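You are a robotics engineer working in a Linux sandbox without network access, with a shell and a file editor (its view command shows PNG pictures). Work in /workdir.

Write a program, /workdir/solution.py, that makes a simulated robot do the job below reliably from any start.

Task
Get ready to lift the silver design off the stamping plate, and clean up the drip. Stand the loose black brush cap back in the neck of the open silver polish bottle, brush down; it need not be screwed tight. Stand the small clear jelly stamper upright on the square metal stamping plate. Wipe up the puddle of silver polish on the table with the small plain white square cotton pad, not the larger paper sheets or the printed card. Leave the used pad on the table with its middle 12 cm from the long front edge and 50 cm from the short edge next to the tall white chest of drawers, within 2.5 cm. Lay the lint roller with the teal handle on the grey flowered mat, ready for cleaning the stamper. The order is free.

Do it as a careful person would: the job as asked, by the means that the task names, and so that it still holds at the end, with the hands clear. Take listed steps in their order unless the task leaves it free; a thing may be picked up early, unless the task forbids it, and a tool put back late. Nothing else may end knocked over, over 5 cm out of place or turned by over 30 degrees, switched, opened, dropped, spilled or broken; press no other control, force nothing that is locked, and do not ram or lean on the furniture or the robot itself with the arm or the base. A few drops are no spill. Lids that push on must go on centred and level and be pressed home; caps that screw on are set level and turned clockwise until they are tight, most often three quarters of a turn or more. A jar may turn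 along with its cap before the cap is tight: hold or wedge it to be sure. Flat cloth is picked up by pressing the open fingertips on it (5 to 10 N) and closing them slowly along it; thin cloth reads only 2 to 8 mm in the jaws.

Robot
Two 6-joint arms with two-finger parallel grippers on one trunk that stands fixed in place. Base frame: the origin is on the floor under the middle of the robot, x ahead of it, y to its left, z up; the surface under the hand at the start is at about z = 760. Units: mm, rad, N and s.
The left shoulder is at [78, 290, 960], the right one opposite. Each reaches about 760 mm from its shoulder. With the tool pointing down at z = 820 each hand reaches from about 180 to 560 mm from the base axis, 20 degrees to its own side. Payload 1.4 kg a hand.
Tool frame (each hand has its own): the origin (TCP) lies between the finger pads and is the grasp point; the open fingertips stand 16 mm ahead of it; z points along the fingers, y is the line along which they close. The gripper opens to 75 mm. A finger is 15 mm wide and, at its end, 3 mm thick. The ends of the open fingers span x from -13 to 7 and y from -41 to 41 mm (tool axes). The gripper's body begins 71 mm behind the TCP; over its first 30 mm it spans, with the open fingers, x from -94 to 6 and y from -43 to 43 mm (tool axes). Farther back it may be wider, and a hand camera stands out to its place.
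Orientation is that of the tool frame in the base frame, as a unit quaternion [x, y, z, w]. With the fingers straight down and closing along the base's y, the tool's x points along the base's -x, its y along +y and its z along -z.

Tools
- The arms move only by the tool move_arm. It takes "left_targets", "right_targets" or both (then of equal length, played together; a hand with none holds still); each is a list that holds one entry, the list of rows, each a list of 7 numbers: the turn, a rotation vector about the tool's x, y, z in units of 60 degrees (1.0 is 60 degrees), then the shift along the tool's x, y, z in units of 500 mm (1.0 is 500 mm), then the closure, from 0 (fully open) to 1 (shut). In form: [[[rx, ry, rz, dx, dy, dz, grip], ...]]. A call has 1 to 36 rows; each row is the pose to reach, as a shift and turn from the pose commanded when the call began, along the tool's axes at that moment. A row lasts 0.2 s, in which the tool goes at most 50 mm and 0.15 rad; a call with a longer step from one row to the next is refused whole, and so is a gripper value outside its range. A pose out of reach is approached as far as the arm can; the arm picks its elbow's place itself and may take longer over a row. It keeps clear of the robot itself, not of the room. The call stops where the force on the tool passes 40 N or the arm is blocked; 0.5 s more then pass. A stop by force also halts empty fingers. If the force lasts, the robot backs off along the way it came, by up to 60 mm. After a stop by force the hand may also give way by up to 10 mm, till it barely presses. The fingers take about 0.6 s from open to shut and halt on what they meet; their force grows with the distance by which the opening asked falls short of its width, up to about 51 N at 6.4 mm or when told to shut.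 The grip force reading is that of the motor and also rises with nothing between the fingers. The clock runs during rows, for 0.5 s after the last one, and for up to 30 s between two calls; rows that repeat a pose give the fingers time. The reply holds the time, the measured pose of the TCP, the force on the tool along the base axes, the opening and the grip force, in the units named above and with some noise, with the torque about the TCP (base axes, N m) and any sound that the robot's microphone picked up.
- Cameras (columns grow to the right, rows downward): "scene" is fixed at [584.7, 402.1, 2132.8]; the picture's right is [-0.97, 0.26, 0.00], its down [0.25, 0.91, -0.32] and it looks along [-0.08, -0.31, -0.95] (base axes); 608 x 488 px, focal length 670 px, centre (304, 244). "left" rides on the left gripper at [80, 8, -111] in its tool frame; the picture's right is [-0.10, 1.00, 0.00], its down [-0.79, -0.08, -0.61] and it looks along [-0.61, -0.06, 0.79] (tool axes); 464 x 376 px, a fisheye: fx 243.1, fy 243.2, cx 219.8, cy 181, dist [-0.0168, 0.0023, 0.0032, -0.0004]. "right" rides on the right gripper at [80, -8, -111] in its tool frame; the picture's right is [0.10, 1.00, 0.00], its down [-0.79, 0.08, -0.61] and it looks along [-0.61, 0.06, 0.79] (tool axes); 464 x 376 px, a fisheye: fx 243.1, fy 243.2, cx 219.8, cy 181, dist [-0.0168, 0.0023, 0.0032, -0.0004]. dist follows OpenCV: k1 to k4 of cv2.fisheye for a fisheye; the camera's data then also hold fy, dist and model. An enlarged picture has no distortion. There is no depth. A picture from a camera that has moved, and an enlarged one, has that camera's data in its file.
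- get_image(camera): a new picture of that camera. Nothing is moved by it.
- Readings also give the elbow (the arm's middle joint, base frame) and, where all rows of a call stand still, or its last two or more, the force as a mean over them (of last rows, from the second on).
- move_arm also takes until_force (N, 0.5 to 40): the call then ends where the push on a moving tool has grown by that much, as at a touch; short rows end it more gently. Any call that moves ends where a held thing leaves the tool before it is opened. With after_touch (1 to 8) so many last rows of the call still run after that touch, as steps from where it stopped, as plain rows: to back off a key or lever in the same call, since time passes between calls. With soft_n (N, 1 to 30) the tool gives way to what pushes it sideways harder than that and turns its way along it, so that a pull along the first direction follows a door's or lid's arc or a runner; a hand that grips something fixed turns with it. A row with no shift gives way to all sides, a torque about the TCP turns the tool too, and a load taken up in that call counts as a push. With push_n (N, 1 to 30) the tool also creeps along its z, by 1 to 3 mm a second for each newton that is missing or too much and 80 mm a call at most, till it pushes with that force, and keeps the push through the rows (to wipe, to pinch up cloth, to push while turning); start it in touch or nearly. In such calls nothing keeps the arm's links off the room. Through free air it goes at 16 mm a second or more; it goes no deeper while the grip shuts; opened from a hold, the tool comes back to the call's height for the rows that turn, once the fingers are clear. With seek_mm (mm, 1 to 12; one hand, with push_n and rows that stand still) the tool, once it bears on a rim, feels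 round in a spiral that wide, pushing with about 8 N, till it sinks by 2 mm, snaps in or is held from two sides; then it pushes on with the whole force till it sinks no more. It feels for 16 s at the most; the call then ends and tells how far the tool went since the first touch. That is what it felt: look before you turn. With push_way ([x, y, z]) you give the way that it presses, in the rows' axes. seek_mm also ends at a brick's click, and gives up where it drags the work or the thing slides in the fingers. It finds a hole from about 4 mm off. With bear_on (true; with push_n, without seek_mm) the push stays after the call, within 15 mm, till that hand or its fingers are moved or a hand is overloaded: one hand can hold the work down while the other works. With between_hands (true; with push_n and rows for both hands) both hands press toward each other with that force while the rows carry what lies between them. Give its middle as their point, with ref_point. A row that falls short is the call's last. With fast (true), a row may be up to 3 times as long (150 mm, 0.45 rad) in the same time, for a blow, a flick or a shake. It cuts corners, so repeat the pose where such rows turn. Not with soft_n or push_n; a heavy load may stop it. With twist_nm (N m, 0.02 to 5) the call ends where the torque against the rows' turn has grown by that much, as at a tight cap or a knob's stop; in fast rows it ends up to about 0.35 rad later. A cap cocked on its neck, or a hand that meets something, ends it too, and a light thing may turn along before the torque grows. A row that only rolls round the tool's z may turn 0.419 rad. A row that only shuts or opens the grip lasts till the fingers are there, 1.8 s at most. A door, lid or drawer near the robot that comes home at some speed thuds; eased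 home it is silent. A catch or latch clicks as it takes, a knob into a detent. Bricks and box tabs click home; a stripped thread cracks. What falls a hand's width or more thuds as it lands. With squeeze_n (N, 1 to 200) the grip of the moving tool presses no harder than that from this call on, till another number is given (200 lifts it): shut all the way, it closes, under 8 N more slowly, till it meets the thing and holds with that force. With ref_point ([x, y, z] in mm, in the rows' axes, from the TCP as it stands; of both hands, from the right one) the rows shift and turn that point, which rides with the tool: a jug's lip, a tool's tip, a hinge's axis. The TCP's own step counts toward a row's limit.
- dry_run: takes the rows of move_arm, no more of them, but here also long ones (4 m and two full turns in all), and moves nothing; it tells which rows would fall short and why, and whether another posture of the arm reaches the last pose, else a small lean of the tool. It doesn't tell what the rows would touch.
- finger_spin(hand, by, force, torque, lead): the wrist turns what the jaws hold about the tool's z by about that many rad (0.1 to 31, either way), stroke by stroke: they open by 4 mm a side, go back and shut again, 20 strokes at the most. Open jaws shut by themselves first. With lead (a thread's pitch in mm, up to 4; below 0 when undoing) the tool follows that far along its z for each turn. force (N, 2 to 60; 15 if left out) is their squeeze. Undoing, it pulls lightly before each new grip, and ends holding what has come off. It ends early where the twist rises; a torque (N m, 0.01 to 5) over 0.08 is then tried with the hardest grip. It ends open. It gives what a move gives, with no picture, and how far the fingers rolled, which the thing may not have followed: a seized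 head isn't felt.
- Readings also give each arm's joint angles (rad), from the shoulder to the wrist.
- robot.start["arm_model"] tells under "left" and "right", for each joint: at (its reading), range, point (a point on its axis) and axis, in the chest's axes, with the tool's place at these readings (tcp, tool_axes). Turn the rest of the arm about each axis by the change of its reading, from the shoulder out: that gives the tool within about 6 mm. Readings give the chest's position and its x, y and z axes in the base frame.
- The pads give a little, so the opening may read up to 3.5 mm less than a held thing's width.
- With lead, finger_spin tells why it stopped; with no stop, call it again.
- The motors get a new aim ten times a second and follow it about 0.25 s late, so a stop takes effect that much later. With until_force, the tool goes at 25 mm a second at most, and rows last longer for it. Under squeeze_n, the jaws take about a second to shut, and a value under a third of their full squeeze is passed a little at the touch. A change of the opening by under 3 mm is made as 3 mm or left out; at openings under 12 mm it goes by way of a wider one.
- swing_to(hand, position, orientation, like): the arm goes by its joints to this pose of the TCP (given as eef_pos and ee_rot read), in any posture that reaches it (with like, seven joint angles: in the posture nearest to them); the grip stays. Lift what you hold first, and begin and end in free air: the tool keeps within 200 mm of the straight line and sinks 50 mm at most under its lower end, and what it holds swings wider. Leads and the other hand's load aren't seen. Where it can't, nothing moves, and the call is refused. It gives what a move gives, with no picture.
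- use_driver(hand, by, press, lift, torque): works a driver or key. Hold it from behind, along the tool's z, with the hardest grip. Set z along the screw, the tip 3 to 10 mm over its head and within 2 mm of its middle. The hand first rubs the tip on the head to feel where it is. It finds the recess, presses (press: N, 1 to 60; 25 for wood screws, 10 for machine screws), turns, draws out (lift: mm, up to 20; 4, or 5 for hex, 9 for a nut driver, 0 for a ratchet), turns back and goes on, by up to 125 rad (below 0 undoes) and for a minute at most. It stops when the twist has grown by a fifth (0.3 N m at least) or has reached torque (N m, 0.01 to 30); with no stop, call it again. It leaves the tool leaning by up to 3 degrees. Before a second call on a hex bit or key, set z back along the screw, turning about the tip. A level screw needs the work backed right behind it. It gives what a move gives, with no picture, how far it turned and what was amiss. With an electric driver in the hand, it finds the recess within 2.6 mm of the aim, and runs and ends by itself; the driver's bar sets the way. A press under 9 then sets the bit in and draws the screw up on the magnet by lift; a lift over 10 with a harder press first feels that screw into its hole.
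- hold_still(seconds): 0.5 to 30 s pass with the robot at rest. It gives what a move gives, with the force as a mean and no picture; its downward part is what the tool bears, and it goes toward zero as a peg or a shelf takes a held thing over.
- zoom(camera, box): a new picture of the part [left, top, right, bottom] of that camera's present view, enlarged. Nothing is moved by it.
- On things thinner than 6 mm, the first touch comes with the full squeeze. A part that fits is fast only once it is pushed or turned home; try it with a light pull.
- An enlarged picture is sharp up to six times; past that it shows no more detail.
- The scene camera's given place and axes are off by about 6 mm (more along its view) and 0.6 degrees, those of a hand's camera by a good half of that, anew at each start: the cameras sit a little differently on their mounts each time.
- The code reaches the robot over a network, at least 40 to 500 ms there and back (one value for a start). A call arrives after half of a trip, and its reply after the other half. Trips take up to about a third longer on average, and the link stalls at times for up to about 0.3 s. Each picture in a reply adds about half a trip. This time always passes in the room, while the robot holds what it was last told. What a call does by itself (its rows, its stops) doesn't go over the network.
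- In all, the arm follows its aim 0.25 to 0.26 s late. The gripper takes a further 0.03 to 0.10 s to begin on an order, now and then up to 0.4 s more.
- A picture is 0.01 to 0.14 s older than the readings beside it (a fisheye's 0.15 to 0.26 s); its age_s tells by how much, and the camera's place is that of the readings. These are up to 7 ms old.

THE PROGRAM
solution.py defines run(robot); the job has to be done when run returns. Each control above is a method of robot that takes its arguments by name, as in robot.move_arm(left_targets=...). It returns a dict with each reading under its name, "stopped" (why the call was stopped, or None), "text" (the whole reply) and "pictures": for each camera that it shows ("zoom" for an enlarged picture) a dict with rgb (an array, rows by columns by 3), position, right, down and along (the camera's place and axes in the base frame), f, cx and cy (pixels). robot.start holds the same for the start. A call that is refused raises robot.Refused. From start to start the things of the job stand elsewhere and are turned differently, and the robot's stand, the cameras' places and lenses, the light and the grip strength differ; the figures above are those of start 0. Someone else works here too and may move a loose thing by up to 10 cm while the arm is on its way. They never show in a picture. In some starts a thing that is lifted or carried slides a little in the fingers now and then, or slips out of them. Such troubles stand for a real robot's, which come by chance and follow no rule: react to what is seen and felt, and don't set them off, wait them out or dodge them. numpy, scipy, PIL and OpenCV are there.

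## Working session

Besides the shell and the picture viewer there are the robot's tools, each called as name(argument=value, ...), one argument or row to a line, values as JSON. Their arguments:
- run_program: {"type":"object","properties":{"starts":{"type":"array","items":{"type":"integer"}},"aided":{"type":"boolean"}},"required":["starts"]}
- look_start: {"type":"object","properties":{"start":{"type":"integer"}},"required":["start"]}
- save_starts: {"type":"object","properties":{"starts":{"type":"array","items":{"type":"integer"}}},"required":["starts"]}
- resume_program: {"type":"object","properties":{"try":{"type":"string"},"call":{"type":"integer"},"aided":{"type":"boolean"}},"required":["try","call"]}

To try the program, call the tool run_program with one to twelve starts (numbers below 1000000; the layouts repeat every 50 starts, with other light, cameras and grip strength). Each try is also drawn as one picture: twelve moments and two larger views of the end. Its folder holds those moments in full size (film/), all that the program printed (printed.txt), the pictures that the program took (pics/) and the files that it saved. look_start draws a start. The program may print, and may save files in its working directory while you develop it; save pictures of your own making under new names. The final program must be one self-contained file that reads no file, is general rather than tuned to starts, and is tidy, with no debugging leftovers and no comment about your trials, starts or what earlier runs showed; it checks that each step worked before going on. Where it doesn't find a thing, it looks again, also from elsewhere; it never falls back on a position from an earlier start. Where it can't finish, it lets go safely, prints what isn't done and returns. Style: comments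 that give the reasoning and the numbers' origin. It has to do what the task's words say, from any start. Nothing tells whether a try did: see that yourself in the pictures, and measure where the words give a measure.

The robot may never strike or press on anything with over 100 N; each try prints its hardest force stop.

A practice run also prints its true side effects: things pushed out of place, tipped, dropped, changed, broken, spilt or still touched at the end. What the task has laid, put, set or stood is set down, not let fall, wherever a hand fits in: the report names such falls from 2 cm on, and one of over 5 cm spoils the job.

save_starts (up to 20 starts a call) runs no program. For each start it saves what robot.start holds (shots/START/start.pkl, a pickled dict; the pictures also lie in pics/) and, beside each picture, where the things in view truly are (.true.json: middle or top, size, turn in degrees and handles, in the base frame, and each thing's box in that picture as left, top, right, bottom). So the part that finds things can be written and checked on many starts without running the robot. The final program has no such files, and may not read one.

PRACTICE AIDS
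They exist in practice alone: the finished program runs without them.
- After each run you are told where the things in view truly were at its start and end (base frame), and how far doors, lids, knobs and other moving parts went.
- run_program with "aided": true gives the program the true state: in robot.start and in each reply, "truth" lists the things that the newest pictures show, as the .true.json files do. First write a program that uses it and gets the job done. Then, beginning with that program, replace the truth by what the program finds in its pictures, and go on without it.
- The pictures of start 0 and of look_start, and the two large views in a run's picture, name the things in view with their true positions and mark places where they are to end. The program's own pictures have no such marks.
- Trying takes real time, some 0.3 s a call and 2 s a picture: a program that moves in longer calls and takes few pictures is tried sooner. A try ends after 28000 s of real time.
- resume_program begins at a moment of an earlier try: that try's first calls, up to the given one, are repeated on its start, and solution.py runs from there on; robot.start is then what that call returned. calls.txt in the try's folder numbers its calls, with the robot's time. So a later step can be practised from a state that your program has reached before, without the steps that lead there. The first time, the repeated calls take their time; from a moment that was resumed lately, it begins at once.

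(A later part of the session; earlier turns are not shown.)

run_program(
  starts=[9,1,6,13,0,4,19,2,8,7,10,11],
  aided=true,
)

```text
start 9: the program ran to its end; ended at 578 s after 139 calls; force stops 0; side effects: none; picture: runs/043_start9/film.png
truly, at the start (base frame, mm): polish brush cap middle [591.0, 35.0, 770.0], turned 32.0 degrees; silver stamping polish middle [497.0, 64.0, 785.0], turned -37.0 degrees; jelly stamper middle [633.0, 139.0, 784.0], turned -161.0 degrees; penguin stamping plate middle [589.0, 62.0, 762.0], turned 126.0 degrees; cotton pad middle [350.0, -100.0, 761.0], its own corners [[319.0, -77.0, 761.0], [327.0, -131.0, 761.0], [381.0, -123.0, 761.0], [373.0, -69.0, 761.0]], 100% lying open; table front strip top [305.0, 50.0, 760.0], turned -90.0 degrees; lint roller middle [339.0, 461.0, 783.0], turned 3.0 degrees; flowered work mat middle [598.0, 50.0, 761.0], turned -90.0 degrees; practice nail on the grey stand middle [483.0, 165.0, 778.0], turned -78.0 degrees; practice nail on the white stand middle [490.0, 220.0, 778.0], turned -95.0 degrees; practice nail on the pink stand middle [500.0, 305.0, 777.0], turned -86.0 degrees; polish brush cap middle [505.0, -205.0, 798.0], turned -115.0 degrees; practice nail on the black stand middle [550.0, 225.0, 778.0], turned -104.0 degrees; blue stamping polish middle [505.0, -205.0, 783.0], turned -115.0 degrees; practice nail on the yellow stand middle [505.0, 365.0, 777.0], turned -68.0 degrees; sticky roll middle [390.0, 463.0, 783.0], turned to -0.0 degrees (shut 0.0, open 360.0)
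truly, at the end (base frame, mm): polish brush cap middle [591.0, 35.0, 770.0], turned 32.0 degrees; silver stamping polish middle [497.0, 64.0, 785.0], turned -37.0 degrees; jelly stamper middle [633.0, 139.0, 784.0], turned -161.0 degrees; penguin stamping plate middle [589.0, 62.0, 762.0], turned 126.0 degrees; cotton pad middle [352.0, -25.0, 761.0], its own corners [[315.0, -15.0, 761.0], [343.0, -62.0, 761.0], [390.0, -34.0, 761.0], [362.0, 13.0, 761.0]], 100% lying open; table front strip top [305.0, 50.0, 760.0], turned -90.0 degrees; lint roller middle [339.0, 461.0, 783.0], turned 3.0 degrees; flowered work mat middle [598.0, 50.0, 761.0], turned -90.0 degrees; sticky roll middle [390.0, 463.0, 783.0], turned to -0.0 degrees (shut 0.0, open 360.0)
truly, parts that move: sticky roll turns from 0 (shut) to 360 (open) degrees: -0 at the start, -0 to -0 on the way, -0 at the end; jelly stamper head slides from 0 (shut) to 4 (open) mm: -0 at the start, -0 to -0 on the way, -0 at the end
wait

start 1: the program ran to its end; ended at 323 s after 98 calls; force stops 0; side effects: none; picture: runs/043_start1/film.png
truly, at the start (base frame, mm): polish brush cap middle [591.0, 35.0, 770.0], turned 32.0 degrees; silver stamping polish middle [506.0, 38.0, 785.0], turned 76.0 degrees; jelly stamper middle [612.0, 233.0, 784.0], turned 47.0 degrees; penguin stamping plate middle [589.0, 62.0, 762.0], turned 126.0 degrees; cotton pad middle [350.0, -100.0, 761.0], its own corners [[319.0, -77.0, 761.0], [327.0, -131.0, 761.0], [381.0, -123.0, 761.0], [373.0, -69.0, 761.0]], 100% lying open; table front strip top [305.0, 50.0, 760.0], turned -90.0 degrees; lint roller middle [381.0, 378.0, 783.0], turned -129.0 degrees; flowered work mat middle [598.0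, 50.0, 761.0], turned -90.0 degrees; practice nail on the grey stand middle [483.0, 165.0, 778.0], turned -78.0 degrees; sticky roll middle [349.0, 338.0, 783.0], turned to -0.0 degrees (shut 0.0, open 360.0); practice nail on the white stand middle [490.0, 220.0, 778.0], turned -95.0 degrees; polish brush cap middle [505.0, -205.0, 798.0], turned -115.0 degrees; blue stamping polish middle [505.0, -205.0, 783.0], turned -115.0 degrees; practice nail on the pink stand middle [500.0, 305.0, 777.0], turned -86.0 degrees; practice nail on the black stand middle [550.0, 225.0, 778.0], turned -104.0 degrees; polish brush cap middle [515.0, -265.0, 798.0], turned -101.0 degrees
truly, at the end (base frame, mm): polish brush cap middle [591.0, 35.0, 770.0], turned 32.0 degrees; silver stamping polish middle [506.0, 38.0, 785.0], turned 76.0 degrees; jelly stamper middle [612.0, 233.0, 784.0], turned 47.0 degrees; penguin stamping plate middle [589.0, 62.0, 762.0], turned 126.0 degrees; cotton pad middle [355.0, -23.0, 761.0], its own corners [[325.0, 2.0, 761.0], [331.0, -53.0, 761.0], [385.0, -47.0, 761.0], [379.0, 8.0, 761.0]], 100% lying open; table front strip top [305.0, 50.0, 760.0], turned -90.0 degrees; lint roller middle [381.0, 378.0, 783.0], turned -129.0 degrees; flowered work mat middle [598.0, 50.0, 761.0], turned -90.0 degrees; sticky roll middle [349.0, 338.0, 783.0], turned to -0.0 degrees (shut 0.0, open 360.0)
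truly, parts that move: sticky roll turns from 0 (shut) to 360 (open) degrees: -0 at the start, -0 to -0 on the way, -0 at the end; jelly stamper head slides from 0 (shut) to 4 (open) mm: -0 at the start, -0 to -0 on the way, -0 at the end
rest

start 6: the program ran to its end; ended at 175 s after 93 calls; force stops 0; side effects: none; picture: runs/043_start6/film.png
truly, at the start (base frame, mm): polish brush cap middle [591.0, 35.0, 770.0], turned 32.0 degrees; silver stamping polish middle [516.0, 60.0, 785.0], turned 91.0 degrees; jelly stamper middle [595.0, 154.0, 784.0], turned -146.0 degrees; penguin stamping plate middle [589.0, 62.0, 762.0], turned 126.0 degrees; cotton pad middle [350.0, -100.0, 761.0], its own corners [[319.0, -77.0, 761.0], [327.0, -131.0, 761.0], [381.0, -123.0, 761.0], [373.0, -69.0, 761.0]], 100% lying open; table front strip top [305.0, 50.0, 760.0], turned -90.0 degrees; lint roller middle [353.0, 393.0, 783.0], turned -154.0 degrees; flowered work mat middle [598.0, 50.0, 761.0], turned -90.0 degrees; sticky roll middle [306.0, 370.0, 783.0], turned to -0.0 degrees (shut 0.0, open 360.0); practice nail on the white stand middle [490.0, 220.0, 778.0], turned -95.0 degrees; practice nail on the grey stand middle [483.0, 165.0, 778.0], turned -78.0 degrees; practice nail on the pink stand middle [500.0, 305.0, 777.0], turned -86.0 degrees; practice nail on the yellow stand middle [505.0, 365.0, 777.0], turned -68.0 degrees; practice nail on the black stand middle [550.0, 225.0, 778.0], turned -104.0 degrees; practice nail on the green stand middle [560.0, 305.0, 777.0], turned -77.0 degrees; jelly stamper head middle [595.0, 154.0, 813.0], slid to -0.0 (shut 0.0, open 4.0)
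truly, at the end (base frame, mm): polish brush cap middle [591.0, 35.0, 770.0], turned 32.0 degrees; silver stamping polish middle [516.0, 60.0, 785.0], turned 91.0 degrees; jelly stamper middle [595.0, 154.0, 784.0], turned -146.0 degrees; penguin stamping plate middle [589.0, 62.0, 762.0], turned 126.0 degrees; cotton pad middle [351.0, -24.0, 761.0], its own corners [[321.0, 0.0, 761.0], [327.0, -54.0, 761.0], [381.0, -48.0, 761.0], [374.0, 7.0, 761.0]], 100% lying open; table front strip top [305.0, 50.0, 760.0], turned -90.0 degrees; lint roller middle [353.0, 393.0, 783.0], turned -154.0 degrees; flowered work mat middle [598.0, 50.0, 761.0], turned -90.0 degrees; sticky roll middle [306.0, 370.0, 783.0], turned to -0.0 degrees (shut 0.0, open 360.0)
truly, parts that move: sticky roll turns from 0 (shut) to 360 (open) degrees: -0 at the start, -0 to -0 on the way, -0 at the end; jelly stamper head slides from 0 (shut) to 4 (open) mm: -0 at the start, -0 to -0 on the way, -0 at the end
circle15

start 13: the program ran to its end; ended at 159 s after 88 calls; force stops 0; side effects: none; picture: runs/043_start13/film.png
truly, at the start (base frame, mm): polish brush cap middle [591.0, 35.0, 770.0], turned 32.0 degrees; silver stamping polish middle [498.0, -122.0, 785.0], turned -55.0 degrees; jelly stamper middle [663.0, 157.0, 784.0], turned -100.0 degrees; penguin stamping plate middle [589.0, 62.0, 762.0], turned 126.0 degrees; cotton pad middle [350.0, -100.0, 761.0], its own corners [[319.0, -77.0, 761.0], [327.0, -131.0, 761.0], [381.0, -123.0, 761.0], [373.0, -69.0, 761.0]], 100% lying open; table front strip top [305.0, 50.0, 760.0], turned -90.0 degrees; lint roller middle [345.0, 330.0, 783.0], turned -165.0 degrees; flowered work mat middle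 [598.0, 50.0, 761.0], turned -90.0 degrees; sticky roll middle [295.0, 316.0, 783.0], turned to -0.0 degrees (shut 0.0, open 360.0); polish brush cap middle [505.0, -205.0, 798.0], turned -115.0 degrees; blue stamping polish middle [505.0, -205.0, 783.0], turned -115.0 degrees; polish brush cap middle [515.0, -265.0, 798.0], turned -101.0 degrees; practice nail on the grey stand middle [483.0, 165.0, 778.0], turned -78.0 degrees; practice nail on the white stand middle [490.0, 220.0, 778.0], turned -95.0 degrees; white stamping polish middle [515.0, -265.0, 783.0], turned -101.0 degrees; polish brush cap middle [575.0, -210.0, 798.0], turned -87.0 degrees
truly, at the end (base frame, mm): polish brush cap middle [591.0, 35.0, 770.0], turned 32.0 degrees; silver stamping polish middle [498.0, -122.0, 785.0], turned -55.0 degrees; jelly stamper middle [663.0, 157.0, 784.0], turned -100.0 degrees; penguin stamping plate middle [589.0, 62.0, 762.0], turned 126.0 degrees; cotton pad middle [353.0, -24.0, 761.0], its own corners [[323.0, 0.0, 761.0], [329.0, -54.0, 761.0], [383.0, -48.0, 761.0], [376.0, 7.0, 761.0]], 100% lying open; table front strip top [305.0, 50.0, 760.0], turned -90.0 degrees; lint roller middle [345.0, 330.0, 783.0], turned -165.0 degrees; flowered work mat middle [598.0, 50.0, 761.0], turned -90.0 degrees; sticky roll middle [295.0, 316.0, 783.0], turned to -0.0 degrees (shut 0.0, open 360.0)
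truly, parts that move: sticky roll turns from 0 (shut) to 360 (open) degrees: -0 at the start, -0 to -0 on the way, -0 at the end; jelly stamper head slides from 0 (shut) to 4 (open) mm: -0 at the start, -0 to -0 on the way, -0 at the end
circle28

start 0: the program ran to its end; ended at 94 s after 64 calls; force stops 0; side effects: cotton pad is still touched; picture: runs/043_start0/film.png
truly, at the start (base frame, mm): polish brush cap middle [641.0, 35.0, 770.0], turned 32.0 degrees; silver stamping polish middle [564.0, 45.0, 785.0], turned -66.0 degrees; jelly stamper middle [654.0, 183.0, 784.0], turned -109.0 degrees; penguin stamping plate middle [639.0, 62.0, 762.0], turned 126.0 degrees; cotton pad middle [400.0, -100.0, 761.0], its own corners [[369.0, -77.0, 761.0], [377.0, -131.0, 761.0], [431.0, -123.0, 761.0], [423.0, -69.0, 761.0]], 100% lying open; table front strip top [355.0, 50.0, 760.0], turned -90.0 degrees; lint roller middle [380.0, 295.0, 783.0], turned -150.0 degrees; flowered work mat middle [648.0, 50.0, 761.0], turned -90.0 degrees; sticky roll middle [336.0, 270.0, 783.0], turned to -0.0 degrees (shut 0.0, open 360.0); practice nail on the grey stand middle [533.0, 165.0, 778.0], turned -78.0 degrees; practice nail on the white stand middle [540.0, 220.0, 778.0], turned -95.0 degrees; polish brush cap middle [555.0, -205.0, 798.0], turned -115.0 degrees; practice nail on the pink stand middle [550.0, 305.0, 777.0], turned -86.0 degrees; practice nail on the black stand middle [600.0, 225.0, 778.0], turned -104.0 degrees; blue stamping polish middle [555.0, -205.0, 783.0], turned -115.0 degrees; jelly stamper head middle [654.0, 183.0, 813.0], slid to -0.0 (shut 0.0, open 4.0)
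truly, at the end (base frame, mm): polish brush cap middle [641.0, 35.0, 770.0], turned 32.0 degrees; silver stamping polish middle [564.0, 45.0, 785.0], turned -66.0 degrees; jelly stamper middle [654.0, 183.0, 784.0], turned -109.0 degrees; penguin stamping plate middle [639.0, 62.0, 762.0], turned 126.0 degrees; cotton pad middle [394.0, 126.0, 761.0], its own corners [[365.0, 151.0, 761.0], [369.0, 98.0, 761.0], [423.0, 101.0, 761.0], [419.0, 154.0, 761.0]], 100% lying open; table front strip top [355.0, 50.0, 760.0], turned -90.0 degrees; lint roller middle [380.0, 295.0, 783.0], turned -150.0 degrees; flowered work mat middle [648.0, 50.0, 761.0], turned -90.0 degrees; practice nail on the grey stand middle [533.0, 165.0, 778.0], turned -78.0 degrees; sticky roll middle [336.0, 270.0, 783.0], turned to -0.0 degrees (shut 0.0, open 360.0); practice nail on the white stand middle [540.0, 220.0, 778.0], turned -95.0 degrees; practice nail on the black stand middle [600.0, 225.0, 778.0], turned -104.0 degrees; practice nail on the pink stand middle [550.0, 305.0, 777.0], turned -86.0 degrees; jelly stamper head middle [654.0, 183.0, 813.0], slid to -0.0 (shut 0.0, open 4.0); practice nail on the green stand middle [610.0, 305.0, 777.0], turned -77.0 degrees; practice nail on the yellow stand middle [555.0, 365.0, 777.0], turned -68.0 degrees
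truly, parts that move: sticky roll turns from 0 (shut) to 360 (open) degrees: -0 at the start, -0 to -0 on the way, -0 at the end; jelly stamper head slides from 0 (shut) to 4 (open) mm: -0 at the start, -0 to -0 on the way, -0 at the end
far
Trouble('the right arm was stopped: out of reach')

start 4: the program ran to its end; ended at 206 s after 102 calls; force stops 0; side effects: none; picture: runs/043_start4/film.png
truly, at the start (base frame, mm): polish brush cap middle [591.0, -15.0, 770.0], turned 32.0 degrees; silver stamping polish middle [530.0, -147.0, 785.0], turned -17.0 degrees; jelly stamper middle [720.0, 177.0, 784.0], turned 75.0 degrees; penguin stamping plate middle [589.0, 12.0, 762.0], turned 126.0 degrees; cotton pad middle [350.0, -150.0, 761.0], its own corners [[319.0, -127.0, 761.0], [327.0, -181.0, 761.0], [381.0, -173.0, 761.0], [373.0, -119.0, 761.0]], 100% lying open; table front strip top [305.0, 0.0, 760.0], turned -90.0 degrees; lint roller middle [358.0, 186.0, 783.0], turned 73.0 degrees; flowered work mat middle [598.0, 0.0, 761.0], turned -90.0 degrees; sticky roll middle [373.0, 236.0, 783.0], turned to -0.0 degrees (shut 0.0, open 360.0); practice nail on the grey stand middle [483.0, 115.0, 778.0], turned -78.0 degrees; practice nail on the white stand middle [490.0, 170.0, 778.0], turned -95.0 degrees; polish brush cap middle [505.0, -255.0, 798.0], turned -115.0 degrees; blue stamping polish middle [505.0, -255.0, 783.0], turned -115.0 degrees; practice nail on the pink stand middle [500.0, 255.0, 777.0], turned -86.0 degrees; polish brush cap middle [515.0, -315.0, 798.0], turned -101.0 degrees; practice nail on the black stand middle [550.0, 175.0, 778.0], turned -104.0 degrees
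truly, at the end (base frame, mm): polish brush cap middle [591.0, -15.0, 770.0], turned 32.0 degrees; silver stamping polish middle [530.0, -147.0, 785.0], turned -17.0 degrees; jelly stamper middle [720.0, 177.0, 784.0], turned 75.0 degrees; penguin stamping plate middle [589.0, 12.0, 762.0], turned 126.0 degrees; cotton pad middle [351.0, -70.0, 761.0], its own corners [[322.0, -45.0, 761.0], [326.0, -99.0, 761.0], [381.0, -94.0, 761.0], [375.0, -40.0, 761.0]], 100% lying open; table front strip top [305.0, 0.0, 760.0], turned -90.0 degrees; lint roller middle [358.0, 186.0, 783.0], turned 73.0 degrees; flowered work mat middle [598.0, 0.0, 761.0], turned -90.0 degrees; sticky roll middle [373.0, 236.0, 783.0], turned to -0.0 degrees (shut 0.0, open 360.0)
truly, parts that move: sticky roll turns from 0 (shut) to 360 (open) degrees: -0 at the start, -0 to -0 on the way, -0 at the end
ystrokes

start 19: the program ran to its end; ended at 181 s after 128 calls; force stops 0; side effects: none; picture: runs/043_start19/film.png
truly, at the start (base frame, mm): polish brush cap middle [591.0, -15.0, 770.0], turned 32.0 degrees; silver stamping polish middle [531.0, -102.0, 785.0], turned 47.0 degrees; jelly stamper middle [539.0, 105.0, 784.0], turned -112.0 degrees; penguin stamping plate middle [589.0, 12.0, 762.0], turned 126.0 degrees; cotton pad middle [350.0, -150.0, 761.0], its own corners [[319.0, -127.0, 761.0], [327.0, -181.0, 761.0], [381.0, -173.0, 761.0], [373.0, -119.0, 761.0]], 100% lying open; table front strip top [305.0, 0.0, 760.0], turned -90.0 degrees; lint roller middle [331.0, 259.0, 783.0], turned 119.0 degrees; flowered work mat middle [598.0, 0.0, 761.0], turned -90.0 degrees; sticky roll middle [306.0, 304.0, 783.0], turned to -0.0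 degrees (shut 0.0, open 360.0); polish brush cap middle [505.0, -255.0, 798.0], turned -115.0 degrees; practice nail on the grey stand middle [483.0, 115.0, 778.0], turned -78.0 degrees; practice nail on the white stand middle [490.0, 170.0, 778.0], turned -95.0 degrees; jelly stamper head middle [539.0, 105.0, 813.0], slid to -0.0 (shut 0.0, open 4.0); blue stamping polish middle [505.0, -255.0, 783.0], turned -115.0 degrees; practice nail on the pink stand middle [500.0, 255.0, 777.0], turned -86.0 degrees; polish brush cap middle [515.0, -315.0, 798.0], turned -101.0 degrees
truly, at the end (base frame, mm): polish brush cap middle [591.0, -15.0, 770.0], turned 32.0 degrees; silver stamping polish middle [531.0, -102.0, 785.0], turned 47.0 degrees; jelly stamper middle [539.0, 105.0, 784.0], turned -112.0 degrees; penguin stamping plate middle [589.0, 12.0, 762.0], turned 126.0 degrees; cotton pad middle [359.0, -71.0, 761.0], its own corners [[327.0, -49.0, 761.0], [337.0, -103.0, 761.0], [391.0, -93.0, 761.0], [381.0, -39.0, 761.0]], 100% lying open; table front strip top [305.0, 0.0, 760.0], turned -90.0 degrees; lint roller middle [331.0, 259.0, 783.0], turned 119.0 degrees; flowered work mat middle [598.0, 0.0, 761.0], turned -90.0 degrees; sticky roll middle [306.0, 304.0, 783.0], turned to -0.0 degrees (shut 0.0, open 360.0); polish brush cap middle [520.0, -380.0, 798.0], turned -59.0 degrees
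truly, parts that move: sticky roll turns from 0 (shut) to 360 (open) degrees: -0 at the start, -0 to -0 on the way, -0 at the end; jelly stamper head slides from 0 (shut) to 4 (open) mm: -0 at the start, -0 to -0 on the way, -0 at the end
xstrokes

start 2: the program ran to its end; ended at 180 s after 111 calls; force stops 0; side effects: none; picture: runs/043_start2/film.png
truly, at the start (base frame, mm): polish brush cap middle [641.0, -15.0, 770.0], turned 32.0 degrees; silver stamping polish middle [572.0, -12.0, 785.0], turned 156.0 degrees; jelly stamper middle [662.0, 178.0, 784.0], turned -6.0 degrees; penguin stamping plate middle [639.0, 12.0, 762.0], turned 126.0 degrees; cotton pad middle [400.0, -150.0, 761.0], its own corners [[369.0, -127.0, 761.0], [377.0, -181.0, 761.0], [431.0, -173.0, 761.0], [423.0, -119.0, 761.0]], 100% lying open; table front strip top [355.0, 0.0, 760.0], turned -90.0 degrees; lint roller middle [353.0, 170.0, 783.0], turned -140.0 degrees; flowered work mat middle [648.0, 0.0, 761.0], turned -90.0 degrees; sticky roll middle [314.0, 137.0, 783.0], turned to -0.0 degrees (shut 0.0, open 360.0); practice nail on the grey stand middle [533.0, 115.0, 778.0], turned -78.0 degrees; practice nail on the white stand middle [540.0, 170.0, 778.0], turned -95.0 degrees; practice nail on the pink stand middle [550.0, 255.0, 777.0], turned -86.0 degrees; practice nail on the black stand middle [600.0, 175.0, 778.0], turned -104.0 degrees; polish brush cap middle [555.0, -255.0, 798.0], turned -115.0 degrees; practice nail on the yellow stand middle [555.0, 315.0, 777.0], turned -68.0 degrees; practice nail on the green stand middle [610.0, 255.0, 777.0], turned -77.0 degrees
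truly, at the end (base frame, mm): polish brush cap middle [641.0, -15.0, 770.0], turned 32.0 degrees; silver stamping polish middle [572.0, -12.0, 785.0], turned 156.0 degrees; jelly stamper middle [662.0, 178.0, 784.0], turned -6.0 degrees; penguin stamping plate middle [639.0, 12.0, 762.0], turned 126.0 degrees; cotton pad middle [399.0, -67.0, 761.0], its own corners [[370.0, -43.0, 761.0], [375.0, -97.0, 761.0], [430.0, -91.0, 761.0], [423.0, -37.0, 761.0]], 100% lying open; table front strip top [355.0, 0.0, 760.0], turned -90.0 degrees; lint roller middle [353.0, 170.0, 783.0], turned -140.0 degrees; flowered work mat middle [648.0, 0.0, 761.0], turned -90.0 degrees
truly, parts that move: sticky roll turns from 0 (shut) to 360 (open) degrees: -0 at the start, -0 to -0 on the way, -0 at the end; jelly stamper head slides from 0 (shut) to 4 (open) mm: -0 at the start, -0 to -0 on the way, -0 at the end
faststrokes

start 8: the program ran to its end; ended at 190 s after 116 calls; force stops 0; side effects: none; picture: runs/043_start8/film.png
truly, at the start (base frame, mm): polish brush cap middle [541.0, -15.0, 770.0], turned 32.0 degrees; silver stamping polish middle [482.0, 77.0, 785.0], turned -80.0 degrees; jelly stamper middle [651.0, 59.0, 784.0], turned 85.0 degrees; penguin stamping plate middle [539.0, 12.0, 762.0], turned 126.0 degrees; cotton pad middle [300.0, -150.0, 761.0], its own corners [[269.0, -127.0, 761.0], [277.0, -181.0, 761.0], [331.0, -173.0, 761.0], [323.0, -119.0, 761.0]], 100% lying open; table front strip top [255.0, 0.0, 760.0], turned -90.0 degrees; lint roller middle [268.0, 289.0, 783.0], turned 38.0 degrees; flowered work mat middle [548.0, 0.0, 761.0], turned -90.0 degrees; practice nail on the grey stand middle [433.0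, 115.0, 778.0], turned -78.0 degrees; practice nail on the white stand middle [440.0, 170.0, 778.0], turned -95.0 degrees; polish brush cap middle [455.0, -255.0, 798.0], turned -115.0 degrees; sticky roll middle [308.0, 321.0, 783.0], turned to -0.0 degrees (shut 0.0, open 360.0); blue stamping polish middle [455.0, -255.0, 783.0], turned -115.0 degrees; practice nail on the pink stand middle [450.0, 255.0, 777.0], turned -86.0 degrees; practice nail on the black stand middle [500.0, 175.0, 778.0], turned -104.0 degrees; polish brush cap middle [465.0, -315.0, 798.0], turned -101.0 degrees
truly, at the end (base frame, mm): polish brush cap middle [541.0, -15.0, 770.0], turned 32.0 degrees; silver stamping polish middle [482.0, 77.0, 785.0], turned -80.0 degrees; jelly stamper middle [651.0, 59.0, 784.0], turned 85.0 degrees; penguin stamping plate middle [539.0, 12.0, 762.0], turned 126.0 degrees; cotton pad middle [298.0, -66.0, 761.0], its own corners [[269.0, -41.0, 761.0], [272.0, -95.0, 761.0], [327.0, -92.0, 761.0], [323.0, -37.0, 761.0]], 100% lying open; table front strip top [255.0, 0.0, 760.0], turned -90.0 degrees; lint roller middle [268.0, 289.0, 783.0], turned 38.0 degrees; flowered work mat middle [548.0, 0.0, 761.0], turned -90.0 degrees; sticky roll middle [308.0, 321.0, 783.0], turned to -0.0 degrees (shut 0.0, open 360.0); polish brush cap middle [470.0, -380.0, 798.0], turned -59.0 degrees; polish brush cap middle [465.0, -315.0, 798.0], turned -101.0 degrees; gel polish bottle middle [470.0, -380.0, 783.0], turned -59.0 degrees; clean-up brush middle [465.0, 423.0, 764.0], turned 3.0 degrees; white stamping polish middle [465.0, -315.0, 783.0], turned -101.0 degrees; polish brush cap middle [455.0, -255.0, 798.0], turned -115.0 degrees; dotting tool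 middle [462.0, 381.0, 764.0], turned -4.0 degrees
truly, parts that move: sticky roll turns from 0 (shut) to 360 (open) degrees: -0 at the start, -0 to -0 on the way, -0 at the end; jelly stamper head slides from 0 (shut) to 4 (open) mm: -0 at the start, -0 to -0 on the way, -0 at the end
slowstrokes

start 7: the program ran to its end; ended at 172 s after 117 calls; force stops 0; side effects: none; picture: runs/043_start7/film.png
truly, at the start (base frame, mm): polish brush cap middle [641.0, 36.0, 770.0], turned 32.0 degrees; silver stamping polish middle [580.0, -128.0, 785.0], turned -116.0 degrees; jelly stamper middle [654.0, 167.0, 784.0], turned 163.0 degrees; penguin stamping plate middle [639.0, 62.0, 762.0], turned 127.0 degrees; cotton pad middle [400.0, -100.0, 761.0], its own corners [[369.0, -77.0, 761.0], [377.0, -131.0, 761.0], [431.0, -123.0, 761.0], [423.0, -69.0, 761.0]], 100% lying open; table front strip top [355.0, 50.0, 760.0], turned -90.0 degrees; lint roller middle [296.0, 218.0, 783.0], turned 125.0 degrees; flowered work mat middle [648.0, 50.0, 761.0], turned -90.0 degrees; sticky roll middle [267.0, 260.0, 783.0], turned to -0.0 degrees (shut 0.0, open 360.0); polish brush cap middle [555.0, -205.0, 798.0], turned -115.0 degrees; practice nail on the grey stand middle [533.0, 165.0, 778.0], turned -78.0 degrees; blue stamping polish middle [555.0, -205.0, 783.0], turned -115.0 degrees; polish brush cap middle [565.0, -265.0, 798.0], turned -101.0 degrees; practice nail on the white stand middle [540.0, 220.0, 778.0], turned -95.0 degrees; white stamping polish middle [565.0, -265.0, 783.0], turned -101.0 degrees; polish brush cap middle [625.0, -210.0, 798.0], turned -87.0 degrees
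truly, at the end (base frame, mm): polish brush cap middle [641.0, 36.0, 770.0], turned 32.0 degrees; silver stamping polish middle [580.0, -128.0, 785.0], turned -116.0 degrees; jelly stamper middle [654.0, 167.0, 784.0], turned 163.0 degrees; penguin stamping plate middle [639.0, 62.0, 762.0], turned 127.0 degrees; cotton pad middle [392.0, -26.0, 761.0], its own corners [[358.0, -9.0, 761.0], [376.0, -60.0, 761.0], [426.0, -42.0, 761.0], [409.0, 9.0, 761.0]], 100% lying open; table front strip top [355.0, 50.0, 760.0], turned -90.0 degrees; lint roller middle [296.0, 218.0, 783.0], turned 125.0 degrees; flowered work mat middle [648.0, 50.0, 761.0], turned -90.0 degrees; sticky roll middle [267.0, 260.0, 783.0], turned to -0.0 degrees (shut 0.0, open 360.0)
truly, parts that move: sticky roll turns from 0 (shut) to 360 (open) degrees: -0 at the start, -0 to -0 on the way, -0 at the end; jelly stamper head slides from 0 (shut) to 4 (open) mm: -0 at the start, -0 to -0 on the way, -0 at the end
hardstrokes

start 10: the program ran to its end; ended at 121 s after 85 calls; force stops 0; side effects: cotton pad is still touched; picture: runs/043_start10/film.png
truly, at the start (base frame, mm): polish brush cap middle [591.0, 85.0, 770.0], turned 32.0 degrees; silver stamping polish middle [543.0, -40.0, 785.0], turned 62.0 degrees; jelly stamper middle [649.0, 183.0, 784.0], turned -82.0 degrees; penguin stamping plate middle [589.0, 112.0, 762.0], turned 126.0 degrees; cotton pad middle [350.0, -50.0, 761.0], its own corners [[319.0, -27.0, 761.0], [327.0, -81.0, 761.0], [381.0, -73.0, 761.0], [373.0, -19.0, 761.0]], 100% lying open; table front strip top [305.0, 100.0, 760.0], turned -90.0 degrees; lint roller middle [240.0, 258.0, 783.0], turned -63.0 degrees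; flowered work mat middle [598.0, 100.0, 761.0], turned -90.0 degrees; sticky roll middle [263.0, 212.0, 783.0], turned to -0.0 degrees (shut 0.0, open 360.0); practice nail on the grey stand middle [483.0, 215.0, 778.0], turned -78.0 degrees; practice nail on the white stand middle [490.0, 270.0, 778.0], turned -95.0 degrees; practice nail on the pink stand middle [500.0, 355.0, 777.0], turned -86.0 degrees; polish brush cap middle [505.0, -155.0, 798.0], turned -115.0 degrees; practice nail on the black stand middle [550.0, 275.0, 778.0], turned -104.0 degrees; blue stamping polish middle [505.0, -155.0, 783.0], turned -115.0 degrees; practice nail on the yellow stand middle [505.0, 415.0, 777.0], turned -68.0 degrees
truly, at the end (base frame, mm): polish brush cap middle [591.0, 85.0, 770.0], turned 32.0 degrees; silver stamping polish middle [543.0, -40.0, 785.0], turned 62.0 degrees; jelly stamper middle [649.0, 183.0, 784.0], turned -82.0 degrees; penguin stamping plate middle [589.0, 112.0, 762.0], turned 126.0 degrees; cotton pad middle [344.0, 166.0, 761.0], its own corners [[316.0, 191.0, 761.0], [318.0, 138.0, 761.0], [373.0, 141.0, 761.0], [370.0, 194.0, 761.0]], 100% lying open; table front strip top [305.0, 100.0, 760.0], turned -90.0 degrees; lint roller middle [240.0, 258.0, 783.0], turned -63.0 degrees; flowered work mat middle [598.0, 100.0, 761.0], turned -90.0 degrees; sticky roll middle [263.0, 212.0, 783.0], turned to -0.0 degrees (shut 0.0, open 360.0); practice nail on the grey stand middle [483.0, 215.0, 778.0], turned -78.0 degrees; practice nail on the white stand middle [490.0, 270.0, 778.0], turned -95.0 degrees; practice nail on the black stand middle [550.0, 275.0, 778.0], turned -104.0 degrees; practice nail on the pink stand middle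 [500.0, 355.0, 777.0], turned -86.0 degrees; practice nail on the green stand middle [560.0, 355.0, 777.0], turned -77.0 degrees; practice nail on the yellow stand middle [505.0, 415.0, 777.0], turned -68.0 degrees; scraper card middle [599.0, 11.0, 762.0], turned -93.0 degrees
truly, parts that move: sticky roll turns from 0 (shut) to 360 (open) degrees: -0 at the start, -0 to -0 on the way, -0 at the end; jelly stamper head slides from 0 (shut) to 4 (open) mm: -0 at the start, -0 to -0 on the way, -0 at the end
farfast
Trouble('the right arm was stopped: out of reach')

start 11: the program ran to its end; ended at 118 s after 61 calls; force stops 0; side effects: cotton pad is still touched; picture: runs/043_start11/film.png
truly, at the start (base frame, mm): polish brush cap middle [591.0, 85.0, 770.0], turned 32.0 degrees; silver stamping polish middle [473.0, 1.0, 785.0], turned -4.0 degrees; jelly stamper middle [687.0, 254.0, 784.0], turned 119.0 degrees; penguin stamping plate middle [589.0, 112.0, 762.0], turned 126.0 degrees; cotton pad middle [350.0, -50.0, 761.0], its own corners [[319.0, -27.0, 761.0], [327.0, -81.0, 761.0], [381.0, -73.0, 761.0], [373.0, -19.0, 761.0]], 100% lying open; table front strip top [305.0, 100.0, 760.0], turned -90.0 degrees; lint roller middle [274.0, 499.0, 783.0], turned -155.0 degrees; flowered work mat middle [598.0, 100.0, 761.0], turned -90.0 degrees; practice nail on the grey stand middle [483.0, 215.0, 778.0], turned -78.0 degrees; practice nail on the white stand middle [490.0, 270.0, 778.0], turned -95.0 degrees; polish brush cap middle [505.0, -155.0, 798.0], turned -115.0 degrees; practice nail on the pink stand middle [500.0, 355.0, 777.0], turned -86.0 degrees; blue stamping polish middle [505.0, -155.0, 783.0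], turned -115.0 degrees; sticky roll middle [227.0, 477.0, 783.0], turned to -0.0 degrees (shut 0.0, open 360.0); polish brush cap middle [515.0, -215.0, 798.0], turned -101.0 degrees; practice nail on the black stand middle [550.0, 275.0, 778.0], turned -104.0 degrees
truly, at the end (base frame, mm): polish brush cap middle [591.0, 85.0, 770.0], turned 32.0 degrees; silver stamping polish middle [473.0, 1.0, 785.0], turned -4.0 degrees; jelly stamper middle [687.0, 254.0, 784.0], turned 119.0 degrees; penguin stamping plate middle [589.0, 112.0, 762.0], turned 126.0 degrees; cotton pad middle [353.0, 157.0, 761.0], its own corners [[323.0, 181.0, 761.0], [329.0, 127.0, 761.0], [384.0, 133.0, 761.0], [378.0, 187.0, 761.0]], 100% lying open; table front strip top [305.0, 100.0, 760.0], turned -90.0 degrees; lint roller middle [274.0, 499.0, 783.0], turned -155.0 degrees; flowered work mat middle [598.0, 100.0, 761.0], turned -90.0 degrees; practice nail on the grey stand middle [483.0, 215.0, 778.0], turned -78.0 degrees; practice nail on the white stand middle [490.0, 270.0, 778.0], turned -95.0 degrees; practice nail on the black stand middle [550.0, 275.0, 778.0], turned -104.0 degrees; sticky roll middle [227.0, 477.0, 783.0], turned to -0.0 degrees (shut 0.0, open 360.0); practice nail on the pink stand middle [500.0, 355.0, 777.0], turned -86.0 degrees; practice nail on the green stand middle [560.0, 355.0, 777.0], turned -77.0 degrees; practice nail on the yellow stand middle [505.0, 415.0, 777.0], turned -68.0 degrees; scraper card middle [599.0, 11.0, 762.0], turned -93.0 degrees
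truly, parts that move: sticky roll turns from 0 (shut) to 360 (open) degrees: -0 at the start, -0 to -0 on the way, -0 at the end; jelly stamper head slides from 0 (shut) to 4 (open) mm: -0 at the start, -0 to -0 on the way, -0 at the end
circle20
Trouble('the right arm was stopped: out of reach')
```

```bash
cd /workdir; python t56.py 043_ 2>&1 | tail -20; grep -h "at \[\|path" runs/043_start0/log.txt runs/043_start11/log.txt
```

```text
043_start0 far Trouble('the right arm was stopped: out of reach')  --
043_start1  rest                               | pad 0.72 bead  106 film  1302
043_start10 farfast Trouble('the right arm was stopped: out of reach')  --
043_start11 circle20 Trouble('the right arm was stopped: out of reach')  --
043_start13 circle28                           | pad 0.72 bead   29 film  3554
043_start19 xstrokes                           | pad 0.71 bead  135 film  3910
043_start2  faststrokes                        | pad 0.72 bead  102 film  1254
043_start4  ystrokes                           | pad 0.71 bead   63 film  2624
043_start6  circle15                           | pad 0.72 bead   85 film  1632
043_start7  hardstrokes                        | pad 0.72 bead  132 film  3875
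043_start8  slowstrokes                        | pad 0.72 bead 1534 film  3453
043_start9  wait                               | pad 0.71 bead   90 film  1284 | pad 0.71 bead   88 film  1418 | pad 0.71 bead  212 film   859
[51] at [  1.9 -77.1] to [  0. -72.] 1
[54] at [ 3.3 32.5] to [ 0. 38.] 1
[57] at [  1.7 -75.6] to [  0. -72.] 1
[60] at [ 4.2 34.1] to [ 0. 38.] 1
    r=float(v[6:]);t=np.linspace(0,6*np.pi,73);path(np.c_[r*np.sin(t),r*(1-np.cos(t))*.7])
  File "/workdir/exp12.py", line 20, in path
    p=a.pose()[0];a.glide([p+at_height(d,0) for d in stops],step,push_n=e.PUSH);a.locate();log('path end',a.pose()[0][:2]-P)
```

View /workdir/v/a.png

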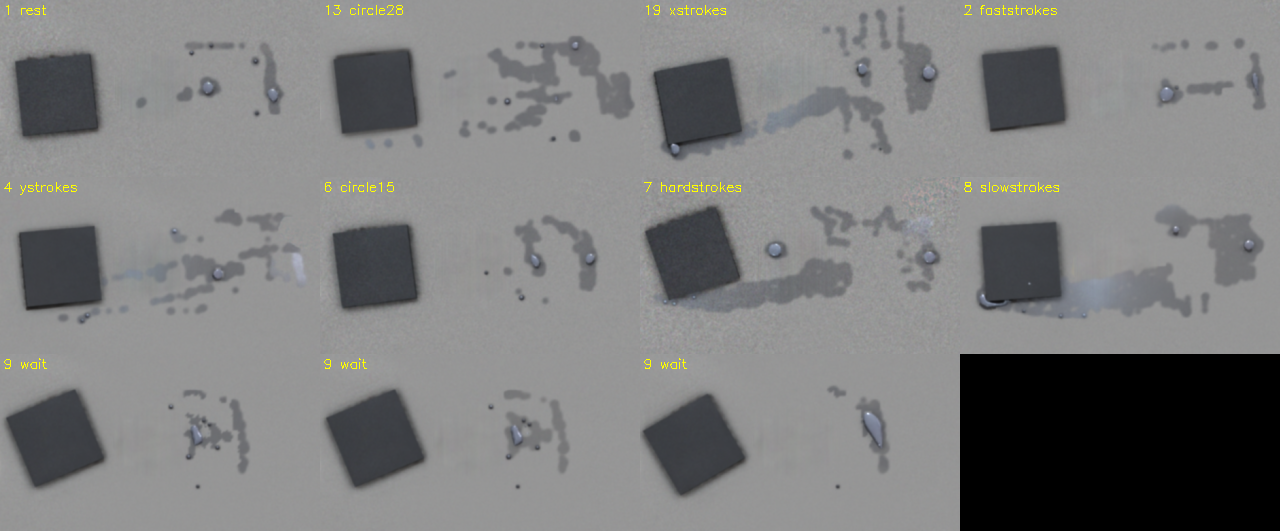

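```bash
cd /workdir; python - <<'E'
s=open('exp12.py').read()
a=s.index("    measure('0');e=new()");b=s.index("VARIANT={")
s=s[:a]+'''    def snap(t): dev.keep('w'+t,a.picture(),x=e.x);log('lead',a.aim[0]-a.reading()[0],a.reply['right_contact_force'])
    measure('0');e=new();go(P-[0,72],5,7)
    if v.startswith('soak'):
        go(P+[0,float(v[4:])],5,15);snap('0');e.release();a.withdraw();measure('1')
        for _ in range(3): robot.hold_still(seconds=30)
        measure('2');e=new()
    if v=='squeeze':
        go(P+[0,38],5,15);done('1');e=new();a.play([a.aim]*36,push_n=25);a.play([a.aim]*36,push_n=25);snap('0');a.play([a.aim]*36,push_n=1);go(P-[0,150]);e.release();a.withdraw();measure('2');return
    if v=='steps':
        for k,y in enumerate((-40,-25,-10,5,20,35,50)): go(P+[0,y],5,8);snap(str(k))
    if v=='halves':
        for k,y in enumerate((-20,10,40)): go(P+[0,y],5,12);snap(str(k))
    done('3')
VARIANT={9:'soak38',1:'soak10',6:'squeeze',13:'steps',4:'halves',19:'soak-10'}
'''
open('exp13.py','w').write(s)
E
printf "import sys; sys.path.insert(0,'/workdir')\nfrom exp13 import run\n" > solution.py; cat t57.py
```

```text
from data import *
ims=[]
for run in sys.argv[1:]:
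    for v in dev.views(run,M):
        if v.tag[0]=='w' and len(v.tag)==2:
            im=v.sample(grid(lifted(v.extra['x'],761)+[0,8,0],(45,50),.27)).astype(float)
            ims.append(label(np.uint8(np.clip((im-np.median(im))*1.6+140,0,255)),f"{run} {v.tag} {open(f'runs/{run}/printed.txt').readline().strip()}"))
save('v/a.png',tile(ims,4))
```

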